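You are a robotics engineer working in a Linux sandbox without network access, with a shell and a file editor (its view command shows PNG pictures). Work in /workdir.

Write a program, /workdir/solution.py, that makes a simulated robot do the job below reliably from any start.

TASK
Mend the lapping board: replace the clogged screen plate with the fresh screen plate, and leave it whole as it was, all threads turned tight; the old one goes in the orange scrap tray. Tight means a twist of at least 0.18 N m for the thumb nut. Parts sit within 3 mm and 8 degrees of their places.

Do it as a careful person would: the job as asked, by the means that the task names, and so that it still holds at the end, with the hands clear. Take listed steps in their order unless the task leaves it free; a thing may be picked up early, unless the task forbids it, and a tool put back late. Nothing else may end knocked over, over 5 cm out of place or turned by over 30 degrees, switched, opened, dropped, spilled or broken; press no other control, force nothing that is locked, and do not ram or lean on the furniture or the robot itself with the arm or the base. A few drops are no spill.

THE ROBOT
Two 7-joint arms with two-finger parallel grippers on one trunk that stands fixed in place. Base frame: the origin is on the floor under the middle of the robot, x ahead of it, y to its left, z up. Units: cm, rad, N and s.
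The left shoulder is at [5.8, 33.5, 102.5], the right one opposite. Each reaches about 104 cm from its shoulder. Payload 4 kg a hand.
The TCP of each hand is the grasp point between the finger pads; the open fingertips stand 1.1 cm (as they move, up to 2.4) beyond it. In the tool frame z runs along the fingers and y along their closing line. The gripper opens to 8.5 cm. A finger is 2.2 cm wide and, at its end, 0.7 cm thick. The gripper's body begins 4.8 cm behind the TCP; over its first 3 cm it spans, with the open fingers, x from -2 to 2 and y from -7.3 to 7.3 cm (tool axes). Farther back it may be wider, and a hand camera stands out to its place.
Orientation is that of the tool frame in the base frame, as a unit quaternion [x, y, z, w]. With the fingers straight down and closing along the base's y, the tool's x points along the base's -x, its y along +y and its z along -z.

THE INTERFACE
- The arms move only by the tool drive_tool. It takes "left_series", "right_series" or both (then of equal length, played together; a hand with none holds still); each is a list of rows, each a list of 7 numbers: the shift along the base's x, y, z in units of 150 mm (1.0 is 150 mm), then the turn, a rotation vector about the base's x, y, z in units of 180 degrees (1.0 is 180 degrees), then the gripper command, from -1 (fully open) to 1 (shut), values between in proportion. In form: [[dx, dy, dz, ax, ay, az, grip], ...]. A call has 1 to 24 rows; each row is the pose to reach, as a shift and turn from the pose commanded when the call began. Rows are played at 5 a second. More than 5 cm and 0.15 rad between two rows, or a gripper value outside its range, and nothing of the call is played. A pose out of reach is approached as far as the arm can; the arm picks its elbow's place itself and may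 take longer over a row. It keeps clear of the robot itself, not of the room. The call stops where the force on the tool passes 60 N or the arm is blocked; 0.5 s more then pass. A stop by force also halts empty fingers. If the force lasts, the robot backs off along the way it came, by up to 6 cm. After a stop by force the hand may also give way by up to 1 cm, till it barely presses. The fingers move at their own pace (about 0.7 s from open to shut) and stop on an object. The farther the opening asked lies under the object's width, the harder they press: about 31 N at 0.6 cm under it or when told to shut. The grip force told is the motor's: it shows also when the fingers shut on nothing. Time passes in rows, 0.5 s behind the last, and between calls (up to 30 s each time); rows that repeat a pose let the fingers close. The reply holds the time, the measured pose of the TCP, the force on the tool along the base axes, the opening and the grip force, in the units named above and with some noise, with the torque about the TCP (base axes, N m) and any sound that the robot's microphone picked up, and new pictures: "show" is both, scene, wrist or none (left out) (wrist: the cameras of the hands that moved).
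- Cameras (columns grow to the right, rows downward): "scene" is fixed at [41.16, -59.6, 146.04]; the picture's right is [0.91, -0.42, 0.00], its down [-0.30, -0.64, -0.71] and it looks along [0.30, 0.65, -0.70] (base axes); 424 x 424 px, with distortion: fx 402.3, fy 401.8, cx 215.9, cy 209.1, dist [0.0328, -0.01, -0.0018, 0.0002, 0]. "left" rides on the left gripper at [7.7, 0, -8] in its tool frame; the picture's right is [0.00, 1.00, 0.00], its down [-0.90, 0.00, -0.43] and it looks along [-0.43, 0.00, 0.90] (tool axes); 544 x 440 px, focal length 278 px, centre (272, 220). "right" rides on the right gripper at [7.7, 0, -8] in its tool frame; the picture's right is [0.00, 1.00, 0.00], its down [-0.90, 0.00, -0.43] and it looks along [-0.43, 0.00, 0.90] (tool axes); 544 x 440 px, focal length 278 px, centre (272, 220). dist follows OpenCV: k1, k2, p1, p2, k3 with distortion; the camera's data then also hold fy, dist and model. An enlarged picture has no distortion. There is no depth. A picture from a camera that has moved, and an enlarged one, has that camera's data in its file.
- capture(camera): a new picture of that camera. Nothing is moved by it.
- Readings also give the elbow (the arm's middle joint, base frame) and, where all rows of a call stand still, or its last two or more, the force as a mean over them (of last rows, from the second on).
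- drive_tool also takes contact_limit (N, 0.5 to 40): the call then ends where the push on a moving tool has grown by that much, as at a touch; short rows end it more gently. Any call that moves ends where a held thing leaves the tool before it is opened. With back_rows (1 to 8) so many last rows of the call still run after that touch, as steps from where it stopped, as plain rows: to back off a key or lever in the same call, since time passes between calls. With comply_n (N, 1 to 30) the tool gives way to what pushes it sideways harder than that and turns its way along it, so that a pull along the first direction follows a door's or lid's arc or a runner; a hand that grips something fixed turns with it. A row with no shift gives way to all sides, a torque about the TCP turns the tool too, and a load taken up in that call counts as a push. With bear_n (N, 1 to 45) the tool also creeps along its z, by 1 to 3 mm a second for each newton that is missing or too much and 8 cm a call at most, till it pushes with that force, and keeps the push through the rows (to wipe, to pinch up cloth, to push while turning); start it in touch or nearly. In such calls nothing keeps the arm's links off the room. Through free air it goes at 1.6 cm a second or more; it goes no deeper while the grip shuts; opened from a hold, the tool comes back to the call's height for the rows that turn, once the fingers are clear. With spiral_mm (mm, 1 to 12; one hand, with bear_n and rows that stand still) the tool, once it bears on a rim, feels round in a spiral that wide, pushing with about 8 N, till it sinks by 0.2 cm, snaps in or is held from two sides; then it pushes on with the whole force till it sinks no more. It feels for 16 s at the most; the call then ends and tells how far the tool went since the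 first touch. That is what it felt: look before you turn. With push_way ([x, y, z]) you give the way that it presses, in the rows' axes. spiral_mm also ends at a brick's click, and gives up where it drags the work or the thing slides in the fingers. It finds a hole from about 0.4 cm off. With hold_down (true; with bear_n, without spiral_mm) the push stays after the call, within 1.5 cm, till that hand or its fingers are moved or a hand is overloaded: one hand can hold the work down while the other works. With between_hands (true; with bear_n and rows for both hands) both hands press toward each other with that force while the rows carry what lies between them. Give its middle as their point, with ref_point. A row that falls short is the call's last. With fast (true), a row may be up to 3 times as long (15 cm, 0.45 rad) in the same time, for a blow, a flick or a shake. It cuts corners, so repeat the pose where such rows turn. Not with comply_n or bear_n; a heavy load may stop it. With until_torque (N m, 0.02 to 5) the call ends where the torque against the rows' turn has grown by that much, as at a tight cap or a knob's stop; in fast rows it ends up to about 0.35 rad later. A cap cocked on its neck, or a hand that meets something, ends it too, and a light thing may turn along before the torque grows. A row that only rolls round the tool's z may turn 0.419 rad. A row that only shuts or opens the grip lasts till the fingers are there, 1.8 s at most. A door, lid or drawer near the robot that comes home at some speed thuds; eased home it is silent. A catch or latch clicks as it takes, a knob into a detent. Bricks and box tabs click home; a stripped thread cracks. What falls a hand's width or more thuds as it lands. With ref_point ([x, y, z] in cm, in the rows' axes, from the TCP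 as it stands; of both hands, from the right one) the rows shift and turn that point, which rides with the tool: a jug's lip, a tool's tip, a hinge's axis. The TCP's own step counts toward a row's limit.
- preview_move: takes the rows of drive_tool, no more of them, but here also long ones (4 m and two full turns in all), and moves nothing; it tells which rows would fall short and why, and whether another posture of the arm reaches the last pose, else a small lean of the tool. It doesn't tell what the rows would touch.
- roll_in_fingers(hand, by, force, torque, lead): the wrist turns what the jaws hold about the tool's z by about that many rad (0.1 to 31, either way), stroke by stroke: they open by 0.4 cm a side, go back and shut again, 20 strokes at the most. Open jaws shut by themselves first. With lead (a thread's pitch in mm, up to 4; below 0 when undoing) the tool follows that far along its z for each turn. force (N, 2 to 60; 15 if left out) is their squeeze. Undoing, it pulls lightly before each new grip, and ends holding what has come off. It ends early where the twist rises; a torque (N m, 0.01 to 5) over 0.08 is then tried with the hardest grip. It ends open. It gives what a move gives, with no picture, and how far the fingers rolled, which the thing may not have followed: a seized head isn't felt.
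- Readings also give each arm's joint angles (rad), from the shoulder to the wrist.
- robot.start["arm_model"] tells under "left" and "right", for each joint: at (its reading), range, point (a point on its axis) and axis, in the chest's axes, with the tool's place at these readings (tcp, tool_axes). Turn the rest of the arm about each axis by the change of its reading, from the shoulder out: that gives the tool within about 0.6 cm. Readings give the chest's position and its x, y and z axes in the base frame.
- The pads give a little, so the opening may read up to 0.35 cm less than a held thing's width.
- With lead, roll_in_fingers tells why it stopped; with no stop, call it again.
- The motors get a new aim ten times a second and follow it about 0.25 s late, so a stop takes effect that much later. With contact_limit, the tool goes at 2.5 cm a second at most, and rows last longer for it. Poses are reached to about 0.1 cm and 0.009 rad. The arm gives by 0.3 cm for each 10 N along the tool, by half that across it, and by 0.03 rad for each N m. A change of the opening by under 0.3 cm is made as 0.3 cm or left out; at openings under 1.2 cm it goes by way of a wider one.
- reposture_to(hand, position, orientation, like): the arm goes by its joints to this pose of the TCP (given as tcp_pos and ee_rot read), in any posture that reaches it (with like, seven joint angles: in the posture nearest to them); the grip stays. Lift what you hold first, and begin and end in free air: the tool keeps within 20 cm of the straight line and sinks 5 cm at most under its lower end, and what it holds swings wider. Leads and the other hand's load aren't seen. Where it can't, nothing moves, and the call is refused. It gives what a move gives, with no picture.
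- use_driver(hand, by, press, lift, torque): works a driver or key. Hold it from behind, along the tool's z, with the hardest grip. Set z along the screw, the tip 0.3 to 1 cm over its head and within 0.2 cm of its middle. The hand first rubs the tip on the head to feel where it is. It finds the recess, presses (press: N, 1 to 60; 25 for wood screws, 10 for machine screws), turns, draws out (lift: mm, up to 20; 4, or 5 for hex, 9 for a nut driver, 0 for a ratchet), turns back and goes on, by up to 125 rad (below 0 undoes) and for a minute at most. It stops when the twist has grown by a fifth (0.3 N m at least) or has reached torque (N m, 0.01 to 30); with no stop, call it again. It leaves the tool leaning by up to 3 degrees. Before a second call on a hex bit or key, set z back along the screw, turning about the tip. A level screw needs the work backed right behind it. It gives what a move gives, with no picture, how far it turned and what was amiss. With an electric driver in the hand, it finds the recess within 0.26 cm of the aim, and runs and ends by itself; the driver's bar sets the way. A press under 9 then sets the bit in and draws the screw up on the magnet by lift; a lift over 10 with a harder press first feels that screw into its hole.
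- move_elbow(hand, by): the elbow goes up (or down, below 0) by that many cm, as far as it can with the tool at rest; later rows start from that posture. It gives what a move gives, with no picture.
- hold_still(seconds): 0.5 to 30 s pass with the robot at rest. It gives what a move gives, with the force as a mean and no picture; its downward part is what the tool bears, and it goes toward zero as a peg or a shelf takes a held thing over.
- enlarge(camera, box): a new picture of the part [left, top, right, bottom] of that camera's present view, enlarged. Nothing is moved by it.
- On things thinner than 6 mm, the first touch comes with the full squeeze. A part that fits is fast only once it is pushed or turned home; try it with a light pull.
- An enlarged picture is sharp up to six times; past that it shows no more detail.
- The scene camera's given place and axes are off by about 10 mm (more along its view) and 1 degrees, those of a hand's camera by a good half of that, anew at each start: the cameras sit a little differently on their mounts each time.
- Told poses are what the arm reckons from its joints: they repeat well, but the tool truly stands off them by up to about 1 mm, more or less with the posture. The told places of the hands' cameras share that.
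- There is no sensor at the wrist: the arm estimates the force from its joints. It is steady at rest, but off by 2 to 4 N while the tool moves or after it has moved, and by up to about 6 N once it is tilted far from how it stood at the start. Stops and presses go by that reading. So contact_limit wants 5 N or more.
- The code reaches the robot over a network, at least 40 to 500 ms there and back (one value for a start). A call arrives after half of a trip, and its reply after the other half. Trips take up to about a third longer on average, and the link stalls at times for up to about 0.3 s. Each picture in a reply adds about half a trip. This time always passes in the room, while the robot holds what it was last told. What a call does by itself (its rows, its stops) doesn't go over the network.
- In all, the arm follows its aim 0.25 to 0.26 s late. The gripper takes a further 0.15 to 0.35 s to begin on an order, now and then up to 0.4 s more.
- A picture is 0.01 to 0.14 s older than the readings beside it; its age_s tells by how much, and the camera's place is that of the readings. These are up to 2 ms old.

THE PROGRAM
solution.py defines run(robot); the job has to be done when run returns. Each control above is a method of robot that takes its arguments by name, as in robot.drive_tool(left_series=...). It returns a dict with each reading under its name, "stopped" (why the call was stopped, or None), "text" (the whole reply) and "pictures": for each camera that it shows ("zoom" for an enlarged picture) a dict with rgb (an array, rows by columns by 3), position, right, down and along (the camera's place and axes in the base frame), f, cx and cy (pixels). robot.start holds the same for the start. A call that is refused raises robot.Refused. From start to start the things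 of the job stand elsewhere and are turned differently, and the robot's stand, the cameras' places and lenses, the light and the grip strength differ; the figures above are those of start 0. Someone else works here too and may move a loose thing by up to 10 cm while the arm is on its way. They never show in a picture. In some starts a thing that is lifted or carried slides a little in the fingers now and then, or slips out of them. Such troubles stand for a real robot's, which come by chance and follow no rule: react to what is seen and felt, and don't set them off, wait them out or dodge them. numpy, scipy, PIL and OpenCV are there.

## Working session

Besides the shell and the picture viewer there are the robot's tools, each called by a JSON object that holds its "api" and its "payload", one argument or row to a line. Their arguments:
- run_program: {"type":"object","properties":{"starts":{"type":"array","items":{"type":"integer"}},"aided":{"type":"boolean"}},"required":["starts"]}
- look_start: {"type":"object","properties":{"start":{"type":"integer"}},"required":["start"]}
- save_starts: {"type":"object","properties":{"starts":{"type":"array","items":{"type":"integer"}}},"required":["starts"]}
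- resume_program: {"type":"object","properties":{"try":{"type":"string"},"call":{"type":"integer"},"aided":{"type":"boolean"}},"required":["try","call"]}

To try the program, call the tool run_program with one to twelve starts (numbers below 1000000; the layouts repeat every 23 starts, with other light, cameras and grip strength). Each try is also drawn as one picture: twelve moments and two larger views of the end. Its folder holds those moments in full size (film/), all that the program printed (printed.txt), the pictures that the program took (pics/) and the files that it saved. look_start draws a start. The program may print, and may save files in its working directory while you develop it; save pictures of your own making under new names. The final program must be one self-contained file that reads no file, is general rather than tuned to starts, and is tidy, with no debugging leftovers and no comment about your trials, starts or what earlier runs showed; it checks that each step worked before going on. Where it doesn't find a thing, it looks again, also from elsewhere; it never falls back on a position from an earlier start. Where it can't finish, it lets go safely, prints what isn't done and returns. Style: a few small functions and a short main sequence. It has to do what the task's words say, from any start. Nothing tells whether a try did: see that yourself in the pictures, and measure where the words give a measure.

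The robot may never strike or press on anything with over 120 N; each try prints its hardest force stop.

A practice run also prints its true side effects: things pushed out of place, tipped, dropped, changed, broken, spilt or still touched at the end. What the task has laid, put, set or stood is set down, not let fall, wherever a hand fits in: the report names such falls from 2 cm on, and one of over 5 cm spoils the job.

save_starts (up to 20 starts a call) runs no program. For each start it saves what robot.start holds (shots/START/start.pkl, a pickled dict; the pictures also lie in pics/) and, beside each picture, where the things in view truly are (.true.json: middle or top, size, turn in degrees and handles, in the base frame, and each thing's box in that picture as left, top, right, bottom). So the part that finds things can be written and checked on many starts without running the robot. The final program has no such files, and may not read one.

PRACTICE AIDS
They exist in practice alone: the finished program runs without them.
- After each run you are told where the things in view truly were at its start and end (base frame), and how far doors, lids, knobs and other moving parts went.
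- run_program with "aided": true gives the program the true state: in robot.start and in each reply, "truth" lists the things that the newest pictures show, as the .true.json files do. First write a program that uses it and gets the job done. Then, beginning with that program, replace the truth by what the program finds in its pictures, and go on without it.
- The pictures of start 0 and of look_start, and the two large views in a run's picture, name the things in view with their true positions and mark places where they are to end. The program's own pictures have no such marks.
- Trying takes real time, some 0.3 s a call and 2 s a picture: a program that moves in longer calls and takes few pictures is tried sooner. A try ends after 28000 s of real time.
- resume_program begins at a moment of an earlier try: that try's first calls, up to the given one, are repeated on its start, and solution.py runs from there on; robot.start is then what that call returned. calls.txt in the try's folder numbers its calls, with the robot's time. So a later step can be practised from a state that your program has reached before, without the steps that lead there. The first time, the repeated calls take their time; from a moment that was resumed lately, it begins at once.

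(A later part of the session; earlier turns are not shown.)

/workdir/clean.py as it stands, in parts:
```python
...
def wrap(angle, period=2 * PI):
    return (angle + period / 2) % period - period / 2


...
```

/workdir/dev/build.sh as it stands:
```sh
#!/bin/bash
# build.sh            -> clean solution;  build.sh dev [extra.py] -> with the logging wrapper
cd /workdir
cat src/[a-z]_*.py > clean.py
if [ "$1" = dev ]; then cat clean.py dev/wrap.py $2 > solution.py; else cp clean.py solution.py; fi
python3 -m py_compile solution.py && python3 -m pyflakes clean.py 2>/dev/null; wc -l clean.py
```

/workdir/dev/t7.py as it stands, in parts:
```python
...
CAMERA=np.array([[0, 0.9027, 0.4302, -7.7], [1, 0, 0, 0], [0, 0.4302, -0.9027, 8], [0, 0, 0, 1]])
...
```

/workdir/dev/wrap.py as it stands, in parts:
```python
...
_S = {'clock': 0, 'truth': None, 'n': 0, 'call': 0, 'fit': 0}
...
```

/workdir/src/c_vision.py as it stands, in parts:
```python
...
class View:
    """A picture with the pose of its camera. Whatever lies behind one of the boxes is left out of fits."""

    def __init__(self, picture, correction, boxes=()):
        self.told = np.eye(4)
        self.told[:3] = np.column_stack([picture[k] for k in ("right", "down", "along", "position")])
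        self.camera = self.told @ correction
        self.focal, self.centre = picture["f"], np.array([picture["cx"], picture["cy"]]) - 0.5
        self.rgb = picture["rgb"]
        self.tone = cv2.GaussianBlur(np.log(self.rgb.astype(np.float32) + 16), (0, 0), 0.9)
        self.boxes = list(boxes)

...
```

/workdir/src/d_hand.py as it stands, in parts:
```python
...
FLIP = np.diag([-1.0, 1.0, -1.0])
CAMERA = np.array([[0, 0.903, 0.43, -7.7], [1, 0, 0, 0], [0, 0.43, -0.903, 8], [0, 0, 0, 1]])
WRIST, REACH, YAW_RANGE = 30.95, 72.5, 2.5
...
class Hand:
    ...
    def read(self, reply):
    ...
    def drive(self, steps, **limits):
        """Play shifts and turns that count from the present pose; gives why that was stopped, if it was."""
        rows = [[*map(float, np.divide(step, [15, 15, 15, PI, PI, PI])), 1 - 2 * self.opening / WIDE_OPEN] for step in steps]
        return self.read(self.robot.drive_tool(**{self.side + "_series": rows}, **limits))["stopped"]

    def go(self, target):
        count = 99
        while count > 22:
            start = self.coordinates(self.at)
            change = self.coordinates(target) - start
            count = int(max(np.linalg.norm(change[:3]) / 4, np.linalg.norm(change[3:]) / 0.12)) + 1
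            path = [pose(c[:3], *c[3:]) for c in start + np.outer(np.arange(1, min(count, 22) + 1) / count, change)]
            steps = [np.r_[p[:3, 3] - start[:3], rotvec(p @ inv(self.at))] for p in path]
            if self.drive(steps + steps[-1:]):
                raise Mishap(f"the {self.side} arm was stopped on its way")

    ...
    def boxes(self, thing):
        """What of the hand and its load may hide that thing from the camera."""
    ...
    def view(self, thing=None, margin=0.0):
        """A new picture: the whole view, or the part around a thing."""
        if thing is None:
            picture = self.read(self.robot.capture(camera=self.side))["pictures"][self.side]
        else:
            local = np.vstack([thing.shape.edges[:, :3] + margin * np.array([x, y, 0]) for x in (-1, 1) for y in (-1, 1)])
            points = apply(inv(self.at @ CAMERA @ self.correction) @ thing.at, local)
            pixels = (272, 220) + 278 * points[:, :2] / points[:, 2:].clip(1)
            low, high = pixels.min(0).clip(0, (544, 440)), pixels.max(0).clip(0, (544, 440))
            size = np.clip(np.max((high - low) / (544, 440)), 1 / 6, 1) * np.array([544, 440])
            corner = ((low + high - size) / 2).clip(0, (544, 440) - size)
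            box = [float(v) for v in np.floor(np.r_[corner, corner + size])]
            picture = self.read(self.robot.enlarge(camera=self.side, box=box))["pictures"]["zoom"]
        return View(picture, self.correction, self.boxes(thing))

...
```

```bash
cd /workdir; cat src/e_job.py; cat dev/wrap.py; cat dev/x1.py
```

```text
# ---------------------------------------------------------------- the workplace

LEANS = (0, 0.2, 0.35, 0.5, 0.6, -0.2, -0.35)
STROKE, TIGHT = 5.4, 0.3
ATTEMPTS = 7


def seat(z, x=0.0, yaw=0.0):
    return pose((x, 0, z - BASE_TOP), yaw)


def upright(thing):
    """The thing's pose as it will be once level fingers have shut on it."""
    y = thing.shape.grip.y
    return pose(apply(thing.at, (0, y, 0)), yaw_of(thing.at)) @ pose((0, -y, 0))


def settled(thing):
    """The pose that the thing takes when it is left to itself: off its studs, the fence tips onto its pads."""
    if thing.shape is not FENCE or thing.seated:
        return thing.at
    return thing.at @ pose((0, 1.6, -1.9), roll=FENCE_TIPS_BY) @ pose((0, -1.6, 1.9))


def grasp_on(thing, yaw, lean):
    """The pose of the hand in the frame of the thing."""
    grip, corner = thing.shape.grip, 1.1 * abs(np.sin(lean))
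    depth = min(grip.depth, min(grip.deepest, upright(thing)[2, 3] - TABLE - 0.12) - corner)
    return pose((0, grip.y, 0), yaw) @ pose((-grip.shift, 0, -depth), pitch=lean) @ pose(finger_length(grip.width) * UP)


def finger_points(grip):
    """Points on the outside of the opened fingers and their knuckles, in the hand's frame."""
    inner, tip = (grip.width + FINGER_ROOM) / 2, -finger_length(grip.width)
    spots = [(inner, tip), (inner + 0.8, tip), (inner + 1.4, tip + 1.5), (inner + 2.2, 2), (7.3, 4.6)]
    return np.array([(x, side * y, z) for x in (-1.1, 0, 1.1) for side in (-1, 1) for y, z in spots])


class Bench:
    """Where the things are, and the ways to find and to move them."""

    def __init__(self, robot):
        self.hands = [Hand(robot, "left", 1), Hand(robot, "right", -1)]
        self.hand = self.hands[0]
        self.board, self.tray = Thing("lapping board", BOARD), Thing("scrap tray", TRAY)
        self.fresh = Thing("fresh screen plate", FRESH_PLATE, seat(77.0))
        self.old = Thing("clogged screen plate", OLD_PLATE, seat(77.0), True)
        self.fence = Thing("guide fence", FENCE, seat(79.0), True)
        self.studs, self.clamps, self.collars, self.nuts = (
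            [Thing(name, shape, seat(z, x, PI / 2), True) for x in (-STUD_X, STUD_X)]
            for name, shape, z in (("stud", STUD, STUD_TIP), ("screen clamp", CLAMP, 78.2),
                                   ("nylon collar", COLLAR, 79.8), ("thumb nut", NUT, 81.3)))
        self.things = [self.board, self.tray, self.fresh, self.old, self.fence,
                       *self.studs, *self.clamps, *self.collars, *self.nuts]
        self.table, self.kept_free = None, []

    def use(self, hand):
        for other in self.hands:
            if other is not hand:
                other.retire()
        self.hand = hand
        return hand

    def follow_board(self):
        for thing in self.things:
            if thing.seated:
                thing.at = self.board.at @ thing.seat

    # ------------------------------------------------------------ finding

    def pick_out(self, thing, views, heights, near=None):
        twins = [other.at for other in self.things if other is not thing and other.shape is thing.shape]
        at, score = max((search(view, thing.shape, z, near, twins) for view in views for z in heights), key=lambda s: s[1])
        if score > 0.12:
            thing.at = at
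        return score > 0.12

    def survey(self):
        """Find board, tray and fresh plate, set the hand cameras right on a nut and map the bare table."""
        left, right = self.hands
        wanted, shots = [(self.board, BASE_TOP), (self.tray, TRAY_RIM), (self.fresh, REST_TOP + 0.8)], []
        for places in ([(right, 63, -22), (left, 63, 34), (right, 55, -14), (left, 55, 16)],
                       [(left, 68, 20), (right, 68, -30), (left, 60, 50), (right, 66, -6)]):
            for hand, x, y in places:
                hand.travel(hand.within_reach(pose((x, y, 106), PI, 0.2)))
                shots.append((hand, hand.view()))
            wanted = [(thing, z) for thing, z in wanted if not self.pick_out(thing, [view for _, view in shots], [z])]
            if not wanted:
                break
        else:
            raise Trouble(f"the {wanted[0][0].name} was not found")
        self.follow_board()
        for hand in (right, left):
            nut = min(self.nuts, key=lambda nut: hand.stretch(nut.at))
            if hand.stretch(nut.at) < REACH + 7:
                self.persist(f"the {hand.side} camera could not be set right", self.calibrate, self.use(hand), nut)
        for hand, view in shots:
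            view.camera = view.told @ hand.correction
        self.table = np.any([bare_table(view)[0] for _, view in shots], axis=0)

    def calibrate(self, hand, nut):
        """Look at the nut from several sides, and find the camera mount that makes all sights agree."""
        def misfit(x):
            gaps = [apply(inv(told @ twist(x[:6])), (*x[6:], height)) for told, _ in sights]
            gaps = [np.r_[(p[:2] - q[:2] * p[2] / q[2]) / 0.02, (p[2] - q[2]) / 0.2] for p, (_, q) in zip(gaps, sights)]
            return np.r_[np.ravel(gaps), x[:3] / 0.6, x[3:6] / 0.012]

        self.follow_board()
        sights, height, expected = [], nut.at[2, 3], nut.at
        for turn, offset in ((0, (7.7, 0, 9)), (0, (8, 3, 13)), (-1.4, (2, 0, 5)), (0, (2, 0, 4.5)), (1.4, (2, 0, 4.5))):
            hand.travel(hand.within_reach(pose(nut.at[:3, 3], hand.outward(nut.at) + turn) @ pose(offset)))
            view = hand.view(nut, 2.4)
            at, score = fit(view, NUT.edges, nut.at, (2.2, 2.2, 1.2, 0, 0, 0))
            if score > 0.4:
                sights.append((view.told, apply(inv(view.camera), at[:3, 3])))
                solved = least_squares(misfit, np.r_[np.zeros(6), at[:2, 3]])
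                hand.correction, nut.at = twist(solved.x[:6]), pose((*solved.x[6:], height))
        hand.calibrated = len(sights) == 5 and np.std(solved.fun[:-6]) < 1.5
        if not hand.calibrated:
            hand.correction = np.eye(4)
            self.look_for(hand, self.board)
            raise Mishap("the sights of the nut do not agree")
        self.board.at = shifted(self.board.at, nut.at[:3, 3] - expected[:3, 3])
        self.follow_board()

    def look_for(self, hand, thing):
        """Search from above, first where the thing was and then farther and farther around."""
        last, thing.seated = thing.at[:3, 3].copy(), False
        heights = {BOARD: [BASE_TOP], TRAY: [TRAY_RIM], FENCE: [TABLE + 1.6]}.get(thing.shape)
        heights = heights or [TABLE + thing.shape.size[2], REST_TOP + thing.shape.size[2]]
        for x, y in ((0, 0), (-12, 0), (10, 0), (0, -20), (0, 20), (-12, -20), (-12, 20)):
            place = last[0] + x - 3, last[1] + y, 104 if thing.shape.long else 95
            hand.travel(hand.within_reach(pose(place, PI, 0.2)))
            if self.pick_out(thing, [hand.view()], heights, last):
                if thing.shape is FENCE:
                    thing.at = settled(Thing("", FENCE, at=pose((*thing.at[:2, 3], TABLE + 1.9), yaw_of(thing.at))))
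                return self.follow_board()
        raise Trouble(f"the {thing.name} is nowhere to be seen")

    def find(self, hand, thing, like):
        """Measure the thing from close by, with the hand turned like the given pose; search if it is not there."""
        across = thing.shape.grip is None and thing.shape.long
        offset = (5, 0, 15) if across else (1, 0, 13) if thing.shape.long else (7, 0, 6.5)
        hand.travel(hand.within_reach(pose(thing.at[:3, 3]) @ pose(-like[:3, 3]) @ like @ pose(offset)))
        if thing.seated:
            self.see(hand, self.board)
        self.see(hand, thing)

    def see(self, hand, thing):
        shape = thing.shape
        span = (0.6 if thing.seated else 1.2,) * 2 + (0.7 * (shape is NUT and thing.seated), 0, 0)
        span += (0 if shape.turns == ROUND else 0.08 if shape.long else 0.25,)
        if not hand.measure(thing, span):
            self.look_for(hand, self.board if shape is STUD else thing)
            raise Mishap(f"the {thing.name} was not where it was expected")
        if thing is self.board:
            self.follow_board()

    def find_across(self, hand, thing):
        """Measure the board or the tray past a long load, which is held crosswise over its middle."""
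        lean = hand.coordinates(hand.at)[4]
        likes = [pose(thing.at[:3, 3], yaw_of(thing.at) + turn, lean) for turn in (-PI / 2, PI / 2)]
        self.find(hand, thing, min(likes, key=lambda like: hand.effort(like @ pose((5, 0, 15)))))

    # ------------------------------------------------------------ planning

    def crowding(self, thing, at):
        """How many points of a hand at this pose would lie in other things."""
        points, count = apply(at, finger_points(thing.shape.grip)), 0
        for other in self.things:
            if other is not thing:
                local = apply(inv(other.at), points)
                count += np.sum(np.all(np.abs(local[:, :2]) < other.shape.high[:2] + 0.2, axis=1) & (local[:, 2] < 0))
        return count

    def plan(self, thing, goal=None):
        """The hand and the grasp that suit both the thing as it lies and its goal."""
        def hover(at):
            return shifted(at, max(CLEAR + 2.7 - at[2, 3], 0) * UP)

        options, ends = [], max(thing.shape.turns, 2)
        for hand, k, lean in product([hand for hand in self.hands if hand.calibrated], range(ends), LEANS):
            grasp = grasp_on(thing, 2 * PI * k / ends, lean)
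            at = upright(thing) @ grasp
            cost = hand.strain(hover(at)) + 3 * abs(lean) + (lean < 0) + 0.5 * (hand is not self.hand)
            if cost < 100 and goal is not None:
                cost += min(hand.strain(hover(alike @ grasp)) for alike in thing.shape.alike(goal))
            if cost < 100:
                options.append((cost + 2 * self.crowding(thing, at), hand, grasp))
        return min(options, key=lambda option: option[0])[1:] if options else None

    def free_spot(self, hand, thing, hold):
        """A pose on the bare table, near the thing and with room for the fingers."""
        points = floor_plan(TABLE + thing.shape.size[2], PLAN_CELL)
        free = self.table.astype(np.uint8)
        taken = [(other.at, other.shape) for other in self.things if other is not thing] + self.kept_free
        for at, shape in taken:
            corners = (apply(at, shape.corners)[:, :2] - points[0, 0, :2]) / PLAN_CELL
            cv2.fillConvexPoly(free, cv2.convexHull(np.round(corners).astype(np.int32)), 0)
        room = cv2.distanceTransform(free, cv2.DIST_L2, 5) * PLAN_CELL
        fingers = apply(inv(hold), finger_points(thing.shape.grip))
        low, high = thing.shape.low, thing.shape.high
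        needed = np.vstack([patch(low[0], high[0], low[1], high[1]), fingers[fingers[:, 2] < 1.5]])
        best = None, np.inf
        for turn in (pose(yaw=yaw) for yaw in np.arange(0, 2 * PI, PI / 24)):
            at = turn @ inv(hold)
            twisted = abs(wrap(yaw_of(at) - hand.middle_yaw))
            stretch = np.linalg.norm(points + apply(at, WRIST * UP) + (CLEAR - TABLE) * UP - hand.shoulder, axis=-1)
            spare = cv2.erode(room, stamp(apply(turn, needed), PLAN_CELL).astype(bool).astype(np.uint8))
            cost = (np.linalg.norm(points - thing.at[:3, 3], axis=-1) + 8 * (3 - spare).clip(0) + 3 * twisted
                    + 2 * (stretch - REACH + 6).clip(0))
            cost[(spare < 0.9) | (stretch > REACH - 0.7) | (twisted > YAW_RANGE - 0.2)] = np.inf
            if cost.min() < best[1]:
                best = shifted(turn, points[np.unravel_index(cost.argmin(), cost.shape)]), cost.min()
        if best[0] is None:
            raise Trouble(f"there is no room on the table for the {thing.name}")
        return best[0]

    # ------------------------------------------------------------ carrying

    def persist(self, failure, step, *arguments):
        for _ in range(ATTEMPTS):
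            try:
                return step(*arguments)
            except Mishap as mishap:
                print(f"Trying again: {mishap}.")
                if self.hand.load is None and self.hand.opening == 0:
                    self.hand.let_go()
        raise Trouble(failure)

    def fetch(self, thing, goal=None):
        """Have the thing in a hand, lifted clear."""
        if self.hand.load is not thing:
            plan = self.plan(thing, goal)
            if plan is None:
                raise Trouble(f"the {thing.name} is out of reach")
            hand, grasp = self.use(plan[0]), plan[1]
            hand.opening = thing.shape.grip.width + FINGER_ROOM
            self.find(hand, thing, upright(thing) @ grasp)
            hand.straddle(upright(thing) @ grasp, thing)
            hand.set_fingers(0)
            hand.take(thing, inv(grasp))
        if self.hand.feel_to(self.hand.raised(self.hand.at)[2, 3], 10) > 0.3:
            self.hand.feel_to(self.hand.at[2, 3] - 5, 5)
            self.hand.let_go()
            raise Mishap(f"the {thing.name} would not come up")
        return self.hand

    def set_down(self, hand, goal, slack):
        """Lower the load to its goal and let go once it is there."""
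        thing = hand.load
        hand.travel(hand.pose_for(goal))
        hand.study_load()
        target = hand.pose_for(goal)
        hand.align(hand.raised(target))
        hand.feel_to(target[2, 3] - 0.1, 5)
        if hand.at[2, 3] - target[2, 3] > slack:
            raise Mishap(f"the {thing.name} stopped short of its place")
        hand.let_go()
        thing.at = pose((*thing.at[:2, 3], goal[2, 3]), yaw_of(thing.at))

    def park(self, thing):
        hand = self.fetch(thing)
        spot = self.free_spot(hand, thing, hand.hold)
        hand.travel(hand.pose_for(spot))
        bare, seen = bare_table(hand.view())
        local = apply(inv(spot), floor_plan(TABLE, PLAN_CELL).reshape(-1, 3)).reshape(bare.shape + (3,))
        in_the_way = seen & ~bare & np.all(np.abs(local[..., :2]) < thing.shape.high[:2] + 0.5, axis=-1)
        if in_the_way.sum() > 5:
            self.table &= ~in_the_way
            raise Mishap("something lies on the chosen spot")
        self.set_down(hand, spot, 0.5)
        thing.at = settled(thing)
        self.find(hand, thing, hand.at)

    def scrap(self, plate):
        def floor():
            return self.tray.at @ pose((TRAY_FLOOR + plate.shape.size[2] - TRAY_RIM) * UP)

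        hand = self.fetch(plate, floor())
        self.find_across(hand, self.tray)
        self.set_down(hand, floor(), 0.9)
        self.find(hand, plate, hand.at)
        if np.any(np.abs(apply(inv(self.tray.at) @ plate.at, plate.shape.corners)[:, :2]) > TRAY.high[:2]):
            raise Mishap(f"the {plate.name} is not in the tray")

    def mount(self, part, above=0.0):
        """Put the part over its stud or studs, that much above its seat."""
        hand = self.fetch(part, self.board.at @ part.seat)
        if part.shape.long:
            self.find_across(hand, self.board)
        else:
            stud = self.studs[int(part.seat[0, 3] > 0)]
            self.find(hand, stud, hand.pose_for(self.board.at @ part.seat))
            self.board.at = shifted(self.board.at, (stud.at - self.board.at @ stud.seat)[:3, 3])
        self.set_down(hand, shifted(self.board.at @ part.seat, above * UP), 0.25)
        part.seated = True
        self.find(hand, part, hand.at)
        goal = self.board.at @ part.seat
        turned = part.shape.turns != ROUND and abs(wrap(yaw_of(part.at) - yaw_of(goal), PI)) > 0.04
        if apart(part.at, goal) > 0.25 or turned:
            raise Mishap(f"the {part.name} does not sit true")

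    # ------------------------------------------------------------ the nuts

    def hand_for(self, nut):
        return min((hand for hand in self.hands if hand.calibrated), key=lambda hand: hand.stretch(nut.at))

    def draw_near(self, nut):
        """Draw this end of the board a little toward the robot if an upright hand can't work there."""
        for _ in range(3):
            hand = self.hand_for(nut)
            excess = hand.stretch(shifted(self.board.at @ nut.seat, 4 * UP)) - REACH + 0.4
            if excess < 0:
                return
            toward = -self.board.at[:3, 1] * np.sign(self.board.at[0, 1])
            like = pose(yaw=np.arctan2(toward[1], toward[0]), pitch=0.2)
            self.use(hand).opening = NUT.grip.width + FINGER_ROOM
            self.find(hand, nut, like)
            hand.straddle(pose(nut.at[:3, 3]) @ like @ pose((finger_length(NUT.grip.width) - 1.1) * UP), nut)
            hand.set_fingers(0)
            before = hand.at
            hand.push(toward * min(1.2 * excess + 0.8, 4.5), 35)
            hand.let_go()
            self.board.at = shifted(self.board.at, 0.5 * (hand.at - before)[:3, 3])
            self.look_for(hand, self.board)
            self.find_across(hand, self.board)
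        raise Trouble("the board can't be brought within reach")

    def wind_up(self, nut, sense):
        """Set the open fingers around the nut, with the wrist wound back for a stroke in that sense."""
        hand = self.use(self.hand_for(nut))
        hand.opening = NUT.grip.width + FINGER_ROOM
        self.find(hand, nut, pose(yaw=hand.outward(nut.at)))
        hand.straddle(pose(nut.at[:3, 3], hand.middle_yaw - sense * STROKE / 2) @ grasp_on(nut, 0, 0), nut)
        return hand, nut.at[2, 3] - (self.board.at @ nut.seat)[2, 3]

    def unscrew(self, nut):
        """Undo the nut stroke by stroke, till a light pull takes it off."""
        hand, undone = self.wind_up(nut, 1)
        seated_z, rise = hand.at[2, 3] - undone, THREAD_PITCH * STROKE / (2 * PI)
        for _ in range(12):
            hand.stroke(STROKE, rise, 0)
            hand.check_width(nut)
            undone = min(undone + rise, THREAD_LENGTH)
            if undone > THREAD_LENGTH - 0.02 and hand.push(UP, 6):
                return hand.take(nut, inv(grasp_on(nut, 0, 0)))
            hand.stroke(-STROKE, seated_z + undone - hand.at[2, 3], NUT.grip.width + FINGER_ROOM)
        raise Mishap("the thumb nut has not come off")

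    def tighten(self, nut):
        """Run the nut down in long strokes, then turn it on till the twist is reached."""
        hand, undone = self.wind_up(nut, -1)
        rise = THREAD_PITCH * STROKE / (2 * PI)
        for _ in range(int((undone - 0.08) / rise)):
            if hand.stroke(-STROKE, -rise, 0, until_torque=0.5):
                break
            hand.check_width(nut)
            hand.stroke(STROKE, 0, NUT.grip.width + FINGER_ROOM)
        for _ in range(3):
            reply = hand.read(hand.robot.roll_in_fingers(hand=hand.side, by=12.0, force=30, torque=TIGHT, lead=10 * THREAD_PITCH))
            if reply["stopped"]:
                break
        hand.opening = NUT.grip.width + FINGER_ROOM
        self.find(hand, nut, pose(yaw=hand.outward(nut.at)))
        if nut.at[2, 3] - (self.board.at @ nut.seat)[2, 3] > 0.15:
            raise Mishap("the thumb nut is not down on its collar")

    def finish(self):
        """Put down what is still held and take the hands away."""
        if self.hand.load:
            self.persist("", self.park, self.hand.load)
        if self.hand.opening == 0:
            self.hand.let_go()
        for hand in self.hands:
            hand.retire()


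# ---------------------------------------------------------------- the job

def take_off(bench, part):
    if part.shape is NUT:
        bench.persist("a thumb nut could not be undone", bench.unscrew, part)
    bench.persist(f"the {part.name} could not be taken off", bench.park, part)


def put_on(bench, part):
    above = THREAD_LENGTH * (part.shape is NUT)
    bench.persist(f"the {part.name} is not on the board", bench.mount, part, above)
    if part.shape is NUT:
        bench.persist("a thumb nut is not tight", bench.tighten, part)


def mend(bench):
    bench.survey()
    for nut in bench.nuts:
        bench.persist("the board is out of reach", bench.draw_near, nut)
    hand, grasp = bench.plan(bench.fence)
    bench.kept_free = [(bench.free_spot(hand, bench.fence, inv(grasp)), FENCE)]
    for part in (bench.nuts[0], bench.collars[0], bench.nuts[1], bench.collars[1]):
        take_off(bench, part)
    bench.kept_free = []
    for part in (bench.fence, *bench.clamps):
        take_off(bench, part)
    bench.persist("the clogged plate is not in the tray", bench.scrap, bench.old)
    for part in (bench.fresh, *bench.clamps, bench.fence, *bench.collars, *bench.nuts):
        put_on(bench, part)


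def run(robot):
    bench = Bench(robot)
    try:
        mend(bench)
        print("The board is mended.")
    except Trouble as trouble:
        print(f"Not finished: {trouble}.")
    bench.finish()


# ================= development wrapper =================
import builtins, pickle, time, traceback, json
_log = open('log.txt', 'w')
_S = {'clock': 0, 'truth': None, 'n': 0, 'call': 0, 'fit': 0}
def print(*a): builtins.print(f"{_S['clock']:7.1f} c{_S['call']}", *a, file=_log, flush=True)
def _r(v, n=2): return np.round(np.asarray(v, float), n).tolist()
def _p(at):
    return f"{_r(at[:3,3])} {_r(np.degrees(Rotation.from_matrix(at[:3,:3]).as_euler('ZYX')),1)}"
_read = Hand.read
def read(self, reply):
    _S['clock'] = reply.get('clock', 0); _S['last'] = reply
    if reply.get('truth') and reply.get('pictures'): _S['truth'] = reply['truth']
    if reply.get('stopped'):
        print('   stop', self.side, reply[self.side + '_tcp_pos'], 'F', reply[self.side + '_wrist_force'], 'w', reply[self.side + '_gripper_width'], reply['stopped'].split(';')[0].replace('the force on the tool changed by as much as was asked', 'contact'))
    extra = [l for l in reply.get('text', '').split('\n') if l and not l.startswith(('clock', 'left_', 'right_', 'chest', 'stopped'))]
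    if extra and not reply.get('pictures'): print('   TEXT', extra)
    return _read(self, reply)
Hand.read = read
def _truth(name, at):
    t = _S['truth'] or []
    t = t['things'] if isinstance(t, dict) else t
    c = [x for x in t if x['name'] == name and 'centre' in x]
    if not c: return ''
    x = min(c, key=lambda x: np.linalg.norm(np.array(x['centre'][:2]) - at[:2, 3]))
    return f"| true {x['centre']} yaw {x['yaw']} tilt {x['tilt']}"
_fit = fit
def fit(view, edges, guess, span):
    t0 = time.process_time(); at, score = _fit(view, edges, guess, span); _S['fit'] += 1
    name = next((k for k, v in globals().items() if isinstance(v, Shape) and v.edges is edges), '?')
    tn = {'NUT': 'thumb nut', 'COLLAR': 'nylon collar', 'CLAMP': 'screen clamp', 'FENCE': 'guide fence', 'BOARD': 'lapping board', 'TRAY': 'scrap tray', 'OLD_PLATE': 'clogged screen plate', 'FRESH_PLATE': 'fresh screen plate'}.get(name)
    d = inv(guess) @ at
    print(f"  fit{_S['fit']} {name} {score:.2f} {_p(at)} d={_r(d[:3,3])} {_r(np.degrees(rotvec(d)),1)}", _truth(tn, at))
    ok, jpg = cv2.imencode('.png', view.rgb)
    pickle.dump(dict(png=jpg, told=view.told, camera=view.camera, focal=view.focal, centre=view.centre, boxes=view.boxes, name=name, guess=guess, span=span, at=at, score=score, truth=_S['truth']), open(f"fit{_S['fit']:03d}.pkl", 'wb'))
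    return at, score
_search = search
def search(view, shape, z, near, others=()):
    t0 = time.process_time(); at, score = _search(view, shape, z, near, others); _S['n'] += 1
    name = next(k for k, v in globals().items() if v is shape)
    print(f"  search{_S['n']} {name} {score:.2f}", _p(at) if at is not None else None, f"{time.process_time()-t0:.1f}s")
    ok, jpg = cv2.imencode('.png', view.rgb)
    pickle.dump(dict(png=jpg, told=view.told, camera=view.camera, focal=view.focal, centre=view.centre, boxes=view.boxes, name=name, z=z, near=near, others=others, at=at, score=score, truth=_S['truth']), open(f"search{_S['n']:03d}.pkl", 'wb'))
    return at, score
def _trace(cls, name, after=None):
    f = getattr(cls, name)
    def g(self, *a, **k):
        print(name.upper(), [x.name if isinstance(x, Thing) else x.side if isinstance(x, Hand) else _p(x) if isinstance(x, np.ndarray) and x.shape == (4, 4) else x for x in a])
        r = f(self, *a, **k)
        if after: print('  ->', after(self, r))
        return r
    setattr(cls, name, g)
for _n in ('park', 'scrap', 'mount', 'unscrew', 'tighten', 'look_for', 'draw_near'): _trace(Bench, _n)
_trace(Bench, 'calibrate', lambda s, r: f"{_r(s.hand.correction[:3,3])} {_r(np.degrees(rotvec(s.hand.correction)))}")
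_trace(Hand, 'let_go', lambda s, r: _p(s.at))
_trace(Hand, 'take', lambda s, r: f"{s.side} {_p(s.at)} w {s.width} gf {_S['last'][s.side+'_grip_force']} stretch {s.stretch(s.at):.1f}")
_stroke = Hand.stroke
def stroke(self, *a, **k):
    r = _stroke(self, *a, **k); L = _S['last']
    print('   stroke', _r(self.coordinates(self.at)), 'w', self.width, 'F', L[self.side + '_wrist_force'], 'T', L[self.side + '_wrist_torque'], 'j7', L[self.side + '_joint angles'][6])
    return r
Hand.stroke = stroke
_free_spot = Bench.free_spot
def free_spot(self, hand, thing, hold):
    r = _free_spot(self, hand, thing, hold); print('  spot', thing.name, _p(r)); return r
Bench.free_spot = free_spot
class _Robot:
    def __init__(self, robot): self._r = robot; self.start = robot.start; self.Refused = robot.Refused
    def __getattr__(self, name):
        def f(**k):
            _S['call'] += 1
            return getattr(self._r, name)(**k)
        return f
_persist = Bench.persist
def persist(self, failure, step, *a):
    r = _persist(self, failure, step, *a)
    state = dict(things=[(t.at, t.seated) for t in self.things], table=self.table, kept=[k[0] for k in self.kept_free], hand=self.hands.index(self.hand),
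                 hands=[(h.correction, h.calibrated, h.opening, self.things.index(h.load) if h.load else None, h.hold) for h in self.hands])
    pickle.dump(state, open(f"state{_S['call']:04d}.pkl", 'wb'))
    return r
Bench.persist = persist
def restore(bench, state):
    for t, (at, seated) in zip(bench.things, state['things']): t.at, t.seated = at, seated
    bench.table = state['table']; bench.kept_free = [(k, FENCE) for k in state['kept']]; bench.hand = bench.hands[state['hand']]
    for h, (c, ok, opening, load, hold) in zip(bench.hands, state['hands']):
        h.correction, h.calibrated, h.opening, h.load, h.hold = c, ok, opening, None if load is None else bench.things[load], hold
_run = run
def run(robot):
    try: _run(_Robot(robot))
    except Exception:
        print(traceback.format_exc()); raise
    print('END')
def mend(bench):
    bench.survey()
    for nut in bench.nuts:
        bench.persist("the board is out of reach", bench.draw_near, nut)
    hand, grasp = bench.plan(bench.fence)
    bench.kept_free = [(bench.free_spot(hand, bench.fence, inv(grasp)), FENCE)]
    for t in (bench.tray, bench.fresh, bench.board): print(t.name, _p(t.at))
```

```bash
cd /workdir; python3 - <<'EOF'
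import re
p='src/c_vision.py'; s=open(p).read()
s=s.replace('''    def __init__(self, picture, correction, boxes=()):
        self.told = np.eye(4)
        self.told[:3] = np.column_stack([picture[k] for k in ("right", "down", "along", "position")])
        self.camera = self.told @ correction
''','''    def __init__(self, picture, told, correction, boxes=()):
        self.told, self.camera = told, told @ correction
''')
open(p,'w').write(s)
p='src/d_hand.py'; s=open(p).read()
s=s.replace('CAMERA = np.array([[0, 0.903, 0.43, -7.7], [1, 0, 0, 0], [0, 0.43, -0.903, 8], [0, 0, 0, 1]])','CAMERA = np.array([[0, 0.9027, 0.4302, -7.7], [1, 0, 0, 0], [0, 0.4302, -0.9027, 8], [0, 0, 0, 1]])')
s=s.replace('picture = self.read(self.robot.capture(camera=self.side))["pictures"][self.side]','picture = self.robot.capture(camera=self.side)["pictures"][self.side]')
s=s.replace('picture = self.read(self.robot.enlarge(camera=self.side, box=box))["pictures"]["zoom"]','picture = self.robot.enlarge(camera=self.side, box=box)["pictures"]["zoom"]')
s=s.replace('return View(picture, self.correction, self.boxes(thing))','return View(picture, self.at @ CAMERA, self.correction, self.boxes(thing))')
s=s.replace('if self.drive(steps + steps[-1:]):','if self.drive(steps + 2 * steps[-1:]):')
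open(p,'w').write(s)
p='dev/wrap.py'; s=open(p).read()
s=s.replace("    if reply.get('truth') and reply.get('pictures'): _S['truth'] = reply['truth']\n","")
s=s.replace("""            return getattr(self._r, name)(**k)
""","""            r = getattr(self._r, name)(**k)
            if r.get('truth') and r.get('pictures'): _S['truth'] = r['truth']
            return r
""")
open(p,'w').write(s)
EOF
sed -i 's/View(\(pic[a-z]*\), /View(\1, told_of(\1), /' dev/t6.py dev/t7.py; cat dev/lib.py; dev/build.sh dev dev/x1.py; ls runs | tail -5; cat dev/show.sh
```

```text
import glob,pickle,json
for f in sorted(glob.glob('/workdir/src/[a-c]_*.py')): exec(compile(open(f).read(),f,'exec'))
def load(fn):
    p,r,t=pickle.load(open(fn,'rb')); return p,r,t
def draw(view,edges,at,scale=1,col=(0,255,255),im=None):
    if im is None: im=cv2.resize(view.rgb,None,fx=scale,fy=scale,interpolation=cv2.INTER_CUBIC)
    px,_=view.trace(view.shown(edges,at),at)
    for u,v in px:
        if abs(u)<2000 and abs(v)<2000: cv2.circle(im,(int(((u+.5)*scale-.5)*16),int(((v+.5)*scale-.5)*16)),12,col,-1,cv2.LINE_AA,4)
    return im
def sheet(ims,cols,fn='/workdir/m.png'):
    h=max(i.shape[0] for i in ims); w=max(i.shape[1] for i in ims)
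    M=np.zeros((h*((len(ims)+cols-1)//cols),w*cols,3),np.uint8)
    for k,i in enumerate(ims): M[k//cols*h:k//cols*h+i.shape[0],k%cols*w:k%cols*w+i.shape[1]]=i
    cv2.imwrite(fn,M[...,::-1])
def things(t,name):
    t=t['things'] if isinstance(t,dict) else t
    return [x for x in t if x['name']==name]
980 clean.py
011_start12
011_start13
011_start15
011_start19
011_start8
#!/bin/bash
d=${1:-$(ls -d /workdir/runs/* | tail -1)}; echo $d
grep -v -E "^\[(go|move|back|turn)\].*stop=None \[\]" $d/log.txt | sed 's/; the commanded pose.*//; s/the force on the tool changed by as much as was asked/contact/; s/stop=None \[\]//' | cut -c1-${W:-250}
```

{"api": "run_program", "payload": {
  "starts": [1],
  "aided": true
}}

```text
start 1: the program ran to its end; ended at 122 s after 52 calls; force stops 0; side effects: none; picture: runs/013_start1/film.png
truly, at the start (base frame, cm): lapping board middle [67.9, 8.7, 77.5], turned -84.0 degrees; fresh screen plate middle [68.7, 27.4, 75.6], turned 3.0 degrees; guide fence middle [67.9, 8.7, 78.0], turned -84.0 degrees; screen clamp middle [66.9, 18.6, 77.6], turned -84.0 degrees; nylon collar middle [66.9, 18.6, 79.4], turned -84.0 degrees; screen clamp middle [68.9, -1.3, 77.6], turned -84.0 degrees; nylon collar middle [68.9, -1.3, 79.4], turned -84.0 degrees; thumb nut middle [66.9, 18.6, 80.5], turned -84.0 degrees; thumb nut middle [68.9, -1.3, 80.5], turned -84.0 degrees; clogged screen plate middle [67.9, 8.7, 76.6], turned -84.0 degrees; orange scrap tray top [74.5, -25.0, 74.4], turned -90.0 degrees; plate rest middle [68.7, 27.4, 74.6], turned -87.0 degrees
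truly, at the end (base frame, cm): lapping board middle [67.7, 8.6, 77.5], turned -85.0 degrees; fresh screen plate middle [68.7, 27.4, 75.6], turned 3.0 degrees; guide fence middle [67.7, 8.6, 78.0], turned -85.0 degrees; screen clamp middle [66.9, 18.6, 77.6], turned -85.0 degrees; nylon collar middle [66.9, 18.6, 79.4], turned -85.0 degrees; screen clamp middle [68.5, -1.4, 77.6], turned -85.0 degrees; nylon collar middle [68.5, -1.4, 79.4], turned -85.0 degrees; thumb nut middle [66.9, 18.6, 80.5], turned -85.0 degrees; thumb nut middle [68.6, -1.4, 80.5], turned -85.0 degrees; clogged screen plate middle [67.7, 8.6, 76.6], turned -85.0 degrees; orange scrap tray top [74.5, -25.0, 74.4], turned -90.0 degrees; plate rest middle [68.7, 27.4, 74.6], turned -87.0 degrees; wax signet pattern middle [74.5, -43.7, 76.4], turned -90.0 degrees; wax signet pattern middle [74.5, -47.9, 76.4], turned -90.0 degrees; pattern block middle [74.5, -50.0, 74.8], turned -90.0 degrees
```

```bash
cd /workdir; cut -c1-220 runs/013_start1/log.txt
```

```text
    5.5 c1    TEXT ["right joints allow a turn about the tool's z of: [3.84, -3.316]"]
    7.7 c2    TEXT ["right joints allow a turn about the tool's z of: [3.142, -3.665]"]
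   13.9 c4    TEXT ["left joints allow a turn about the tool's z of: [3.142, -3.84]"]
   16.1 c5    TEXT ["left joints allow a turn about the tool's z of: [3.491, -3.316]"]
   18.4 c7    TEXT ["right joints allow a turn about the tool's z of: [3.491, -4.189]"]
   21.2 c9    TEXT ["left joints allow a turn about the tool's z of: [4.189, -2.793]"]
   21.2 c10   search1 BOARD 0.36 [67.84, 8.85, 75.2] [-84.3, 0.0, 0.0] 1.9s
   21.2 c10   search2 BOARD 0.50 [68.17, 8.85, 75.2] [-84.3, 0.0, 0.0] 1.9s
   21.2 c10   search3 BOARD 0.48 [67.84, 8.85, 75.2] [-84.3, 0.0, 0.0] 1.9s
   21.2 c10   search4 BOARD 0.51 [68.17, 8.85, 75.2] [-84.3, 0.0, 0.0] 1.9s
   21.2 c10   search5 TRAY 0.53 [74.2, -24.65, 76.8] [0.0, 0.0, 0.0] 0.6s
   21.2 c10   search6 TRAY 0.05 [68.86, 36.98, 76.8] [0.0, 0.0, 0.0] 0.6s
   21.2 c10   search7 TRAY 0.34 [74.2, -24.29, 76.8] [2.5, 0.0, 0.0] 0.6s
   21.2 c10   search8 TRAY 0.08 [73.84, -21.8, 76.8] [2.5, 0.0, 0.0] 0.6s
   21.2 c10   search9 FRESH_PLATE 0.04 [57.11, -30.19, 76.0] [90.2, 0.0, 0.0] 1.3s
   21.2 c10   search10 FRESH_PLATE 0.46 [68.71, 27.52, 76.0] [2.5, 0.0, 0.0] 1.2s
   21.2 c10   search11 FRESH_PLATE 0.04 [56.82, -29.9, 76.0] [90.2, 0.0, 0.0] 1.2s
   21.2 c10   search12 FRESH_PLATE 0.36 [68.42, 27.52, 76.0] [2.5, 0.0, 0.0] 1.2s
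   38.5 c11    TEXT ["left joints allow a turn about the tool's z of: [4.363, -2.618]"]
   41.2 c12    TEXT ["left joints allow a turn about the tool's z of: [2.618, -3.665]"]
   41.2 c12 CALIBRATE ['right', 'thumb nut']
   43.5 c13    TEXT ["right joints allow a turn about the tool's z of: [3.316, -3.491]"]
   43.5 c14   fit1 NUT 0.76 [68.99, -1.12, 81.64] [5.7, 0.0, 0.0] d=[-0.17, -0.0, 0.34] [0.0, 0.0, -0.0] | true [68.9, -1.3, 80.5] yaw -84.0 tilt 0
   45.8 c15    TEXT ["right joints allow a turn about the tool's z of: [3.316, -3.316]"]
   45.8 c16   fit2 NUT 0.72 [68.99, -1.18, 81.4] [0.0, 0.0, 0.0] d=[-0.0, -0.05, 0.1] [0.0, 0.0, 0.0] | true [68.9, -1.3, 80.5] yaw -84.0 tilt 0
   50.3 c17    TEXT ["right joints allow a turn about the tool's z of: [1.745, -4.538]"]
   50.3 c18   fit3 NUT 0.64 [69.21, -1.26, 81.29] [0.0, 0.0, 0.0] d=[0.22, -0.25, -0.01] [0.0, 0.0, 0.0] | true [68.9, -1.3, 80.5] yaw -84.0 tilt 0
   54.8 c19    TEXT ["right joints allow a turn about the tool's z of: [3.142, -3.316]"]
   54.8 c20   fit4 NUT 0.60 [69.07, -1.28, 81.45] [0.0, 0.0, 0.0] d=[0.11, -0.01, 0.15] [0.0, 0.0, 0.0] | true [68.9, -1.3, 80.5] yaw -84.0 tilt 0
   59.3 c21    TEXT ["right joints allow a turn about the tool's z of: [4.538, -1.745]"]
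   59.3 c22   fit5 NUT 0.66 [68.96, -1.18, 81.45] [0.0, 0.0, 0.0] d=[-0.04, 0.08, 0.15] [0.0, 0.0, 0.0] | true [68.9, -1.3, 80.5] yaw -84.0 tilt 0
   59.3 c22   -> [0.14, 0.01, 0.33] [0.27, -0.26, 0.26]
   62.3 c23    TEXT ["right joints allow a turn about the tool's z of: [4.887, -2.094]"]
   66.1 c24    TEXT ["right joints allow a turn about the tool's z of: [3.665, -2.443]"]
   66.1 c24 CALIBRATE ['left', 'thumb nut']
   69.0 c25    TEXT ["left joints allow a turn about the tool's z of: [3.665, -3.665]"]
   69.0 c26   fit6 NUT 0.82 [66.91, 18.56, 81.53] [5.7, 0.0, 0.0] d=[-0.09, -0.07, 0.23] [0.0, 0.0, -0.0] | true [66.9, 18.6, 80.5] yaw -84.0 tilt 0
   71.3 c27    TEXT ["left joints allow a turn about the tool's z of: [3.665, -3.665]"]
   71.3 c28   fit7 NUT 0.80 [66.95, 18.55, 81.42] [0.0, 0.0, 0.0] d=[0.04, -0.01, 0.12] [0.0, 0.0, 0.0] | true [66.9, 18.6, 80.5] yaw -84.0 tilt 0
   75.7 c29    TEXT ["left joints allow a turn about the tool's z of: [2.094, -4.887]"]
   75.7 c30   fit8 NUT 0.61 [66.71, 18.71, 81.43] [0.0, 0.0, 0.0] d=[-0.11, 0.15, 0.13] [0.0, 0.0, 0.0] | true [66.9, 18.6, 80.5] yaw -84.0 tilt 0
   80.2 c31    TEXT ["left joints allow a turn about the tool's z of: [3.491, -3.491]"]
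   80.2 c32   fit9 NUT 0.74 [66.87, 18.61, 81.22] [0.0, 0.0, 0.0] d=[0.0, -0.12, -0.08] [0.0, 0.0, 0.0] | true [66.9, 18.6, 80.5] yaw -84.0 tilt 0
   84.7 c33    TEXT ["left joints allow a turn about the tool's z of: [4.887, -2.094]"]
   84.7 c34   fit10 NUT 0.61 [66.95, 18.75, 81.4] [0.0, 0.0, 0.0] d=[0.0, 0.06, 0.1] [0.0, 0.0, 0.0] | true [66.9, 18.6, 80.5] yaw -84.0 tilt 0
   84.7 c34   -> [-0.27, -0.18, 0.17] [-0.35, 0.27, 0.41]
   84.7 c34 DRAW_NEAR ['thumb nut']
   84.7 c34 DRAW_NEAR ['thumb nut']
   87.6 c35    TEXT ["left joints allow a turn about the tool's z of: [5.236, -2.443]"]
   91.5 c36    TEXT ["left joints allow a turn about the tool's z of: [2.618, -3.665]"]
   95.2 c37    TEXT ["right joints allow a turn about the tool's z of: [3.142, -4.189]"]
   95.2 c38   fit11 BOARD 0.69 [68.02, 8.69, 75.2] [-84.4, 0.0, 0.0] d=[0.06, 0.07, 0.0] [0.0, 0.0, -0.1] | true [67.9, 8.7, 77.5] yaw -84.0 tilt 0
   95.2 c39   fit12 NUT 0.63 [68.99, -1.27, 81.33] [5.6, 0.0, 0.0] d=[-0.01, -0.0, 0.03] [0.0, 0.0, 0.0] | true [68.9, -1.3, 80.5] yaw -84.0 tilt 0
   98.2 c40    TEXT ["right joints allow a turn about the tool's z of: [2.967, -3.84]"]
   99.6 c41    TEXT ["right joints allow a turn about the tool's z of: [2.967, -3.84]"]
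  101.6 c42    TEXT ["right joints allow a turn about the tool's z of: [2.967, -3.84]"]
  103.7 c43    TEXT ["right joints allow a turn about the tool's z of: [2.967, -3.84]"]
  105.2 c44    TEXT ["right joints allow a turn about the tool's z of: [2.967, -3.84]"]
  105.2 c44 LET_GO []
  107.0 c45    TEXT ["right joints allow a turn about the tool's z of: [2.967, -3.84]"]
  107.0 c45   -> [68.26, -1.4, 82.54] [-174.5, 12.0, 0.0]
  107.0 c45 LOOK_FOR ['right', 'lapping board']
  108.5 c46    TEXT ["right joints allow a turn about the tool's z of: [2.967, -3.84]"]
  111.1 c47    TEXT ["right joints allow a turn about the tool's z of: [2.443, -3.84]"]
  111.1 c48   search13 BOARD 0.52 [67.84, 8.85, 75.2] [-84.3, 0.0, 0.0] 2.0s
  115.7 c49    TEXT ["right joints allow a turn about the tool's z of: [2.793, -4.014]"]
  115.7 c50   fit13 BOARD 0.71 [67.79, 8.62, 75.2] [-85.3, 0.0, 0.0] d=[0.22, -0.07, 0.0] [0.0, 0.0, -1.1] | true [67.7, 8.6, 77.5] yaw -85.0 tilt 0
  115.7 c50   spot guide fence [59.0, 0.0, 75.9] [97.5, 0.0, 0.0]
  115.7 c50 scrap tray [74.2, -24.65, 76.8] [0.0, 0.0, 0.0]
  115.7 c50 fresh screen plate [68.71, 27.52, 76.0] [2.5, 0.0, 0.0]
  115.7 c50 lapping board [67.79, 8.62, 75.2] [-85.3, 0.0, 0.0]
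  115.7 c50 The board is mended.
  118.2 c51    TEXT ["right joints allow a turn about the tool's z of: [3.142, -4.363]"]
  121.8 c52    TEXT ["right joints allow a turn about the tool's z of: [3.84, -2.443]"]
  121.8 c52 END
```

```bash
cd /workdir; sed -i "s/not l.startswith(('clock', 'left_', 'right_', 'chest', 'stopped'))\]/not l.startswith(('clock', 'left_', 'right_', 'chest', 'stopped')) and 'joints allow' not in l]/" dev/wrap.py; dev/build.sh dev
```

```text
980 clean.py
```

{"api": "run_program", "payload": {
  "starts": [0,1],
  "aided": true
}}

```text
start 0: the program ran to its end; ended at 1274 s after 502 calls; force stops 0; side effects: none; picture: runs/014_start0/film.png
truly, at the start (base frame, cm): lapping board middle [65.9, 7.5, 77.5], turned -106.0 degrees; fresh screen plate middle [71.6, 25.5, 75.6], turned -18.0 degrees; guide fence middle [65.9, 7.5, 78.0], turned -106.0 degrees; screen clamp middle [68.7, 17.1, 77.6], turned -106.0 degrees; nylon collar middle [68.7, 17.1, 79.4], turned -106.0 degrees; screen clamp middle [63.1, -2.1, 77.6], turned -106.0 degrees; nylon collar middle [63.1, -2.1, 79.4], turned -106.0 degrees; thumb nut middle [68.7, 17.1, 80.5], turned -106.0 degrees; thumb nut middle [63.1, -2.1, 80.5], turned -106.0 degrees; clogged screen plate middle [65.9, 7.5, 76.6], turned -106.0 degrees; orange scrap tray top [72.6, -21.3, 74.4], turned 62.0 degrees; plate rest middle [71.6, 25.5, 74.6], turned -108.0 degrees; scrap tray middle [72.6, -21.3, 75.4], turned 62.0 degrees
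truly, at the end (base frame, cm): lapping board middle [65.9, 7.5, 77.5], turned -106.0 degrees; fresh screen plate middle [65.9, 7.6, 76.6], turned -106.0 degrees; guide fence middle [65.9, 7.6, 78.0], turned -106.0 degrees; screen clamp middle [68.7, 17.2, 77.6], turned -106.0 degrees; nylon collar middle [68.7, 17.2, 79.4], turned -107.0 degrees; screen clamp middle [63.2, -2.1, 77.6], turned -107.0 degrees; nylon collar middle [63.2, -2.1, 79.4], turned -78.0 degrees; thumb nut middle [68.7, 17.1, 80.5], turned -14.0 degrees; thumb nut middle [63.1, -2.1, 80.5], turned 31.0 degrees; clogged screen plate middle [72.6, -21.4, 74.8], turned 152.0 degrees; orange scrap tray top [72.6, -21.3, 74.4], turned 62.0 degrees; wax signet pattern middle [69.5, -48.7, 76.4], turned -90.0 degrees; pattern block middle [69.5, -55.0, 74.8], turned -90.0 degrees; wax bezel pattern middle [74.1, -48.7, 76.6], turned -90.0 degrees; plate rest middle [71.7, 25.6, 74.6], turned -108.0 degrees

start 1: the program ran to its end; ended at 1375 s after 514 calls; force stops 0; side effects: none; picture: runs/014_start1/film.png
truly, at the start (base frame, cm): lapping board middle [67.9, 8.7, 77.5], turned -84.0 degrees; fresh screen plate middle [68.7, 27.4, 75.6], turned 3.0 degrees; guide fence middle [67.9, 8.7, 78.0], turned -84.0 degrees; screen clamp middle [66.9, 18.6, 77.6], turned -84.0 degrees; nylon collar middle [66.9, 18.6, 79.4], turned -84.0 degrees; screen clamp middle [68.9, -1.3, 77.6], turned -84.0 degrees; nylon collar middle [68.9, -1.3, 79.4], turned -84.0 degrees; thumb nut middle [66.9, 18.6, 80.5], turned -84.0 degrees; thumb nut middle [68.9, -1.3, 80.5], turned -84.0 degrees; clogged screen plate middle [67.9, 8.7, 76.6], turned -84.0 degrees; orange scrap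 tray top [74.5, -25.0, 74.4], turned -90.0 degrees; plate rest middle [68.7, 27.4, 74.6], turned -87.0 degrees
truly, at the end (base frame, cm): lapping board middle [67.7, 8.6, 77.5], turned -85.0 degrees; fresh screen plate middle [67.7, 8.7, 76.6], turned -86.0 degrees; guide fence middle [67.7, 8.6, 78.0], turned -85.0 degrees; screen clamp middle [66.9, 18.5, 77.6], turned -86.0 degrees; nylon collar middle [66.9, 18.5, 79.4], turned -88.0 degrees; screen clamp middle [68.5, -1.3, 77.6], turned -87.0 degrees; nylon collar middle [68.4, -1.4, 79.4], turned -78.0 degrees; thumb nut middle [66.9, 18.6, 80.5], turned -2.0 degrees; thumb nut middle [68.5, -1.4, 80.5], turned 24.0 degrees; clogged screen plate middle [74.3, -25.2, 74.8], turned 180.0 degrees; orange scrap tray top [74.6, -25.0, 74.4], turned -90.0 degrees; plate rest middle [68.8, 27.5, 74.6], turned -87.0 degrees; wax signet pattern middle [74.5, -43.7, 76.4], turned -90.0 degrees; wax signet pattern middle [74.5, -47.9, 76.4], turned -90.0 degrees; pattern block middle [74.5, -50.0, 74.8], turned -90.0 degrees
```

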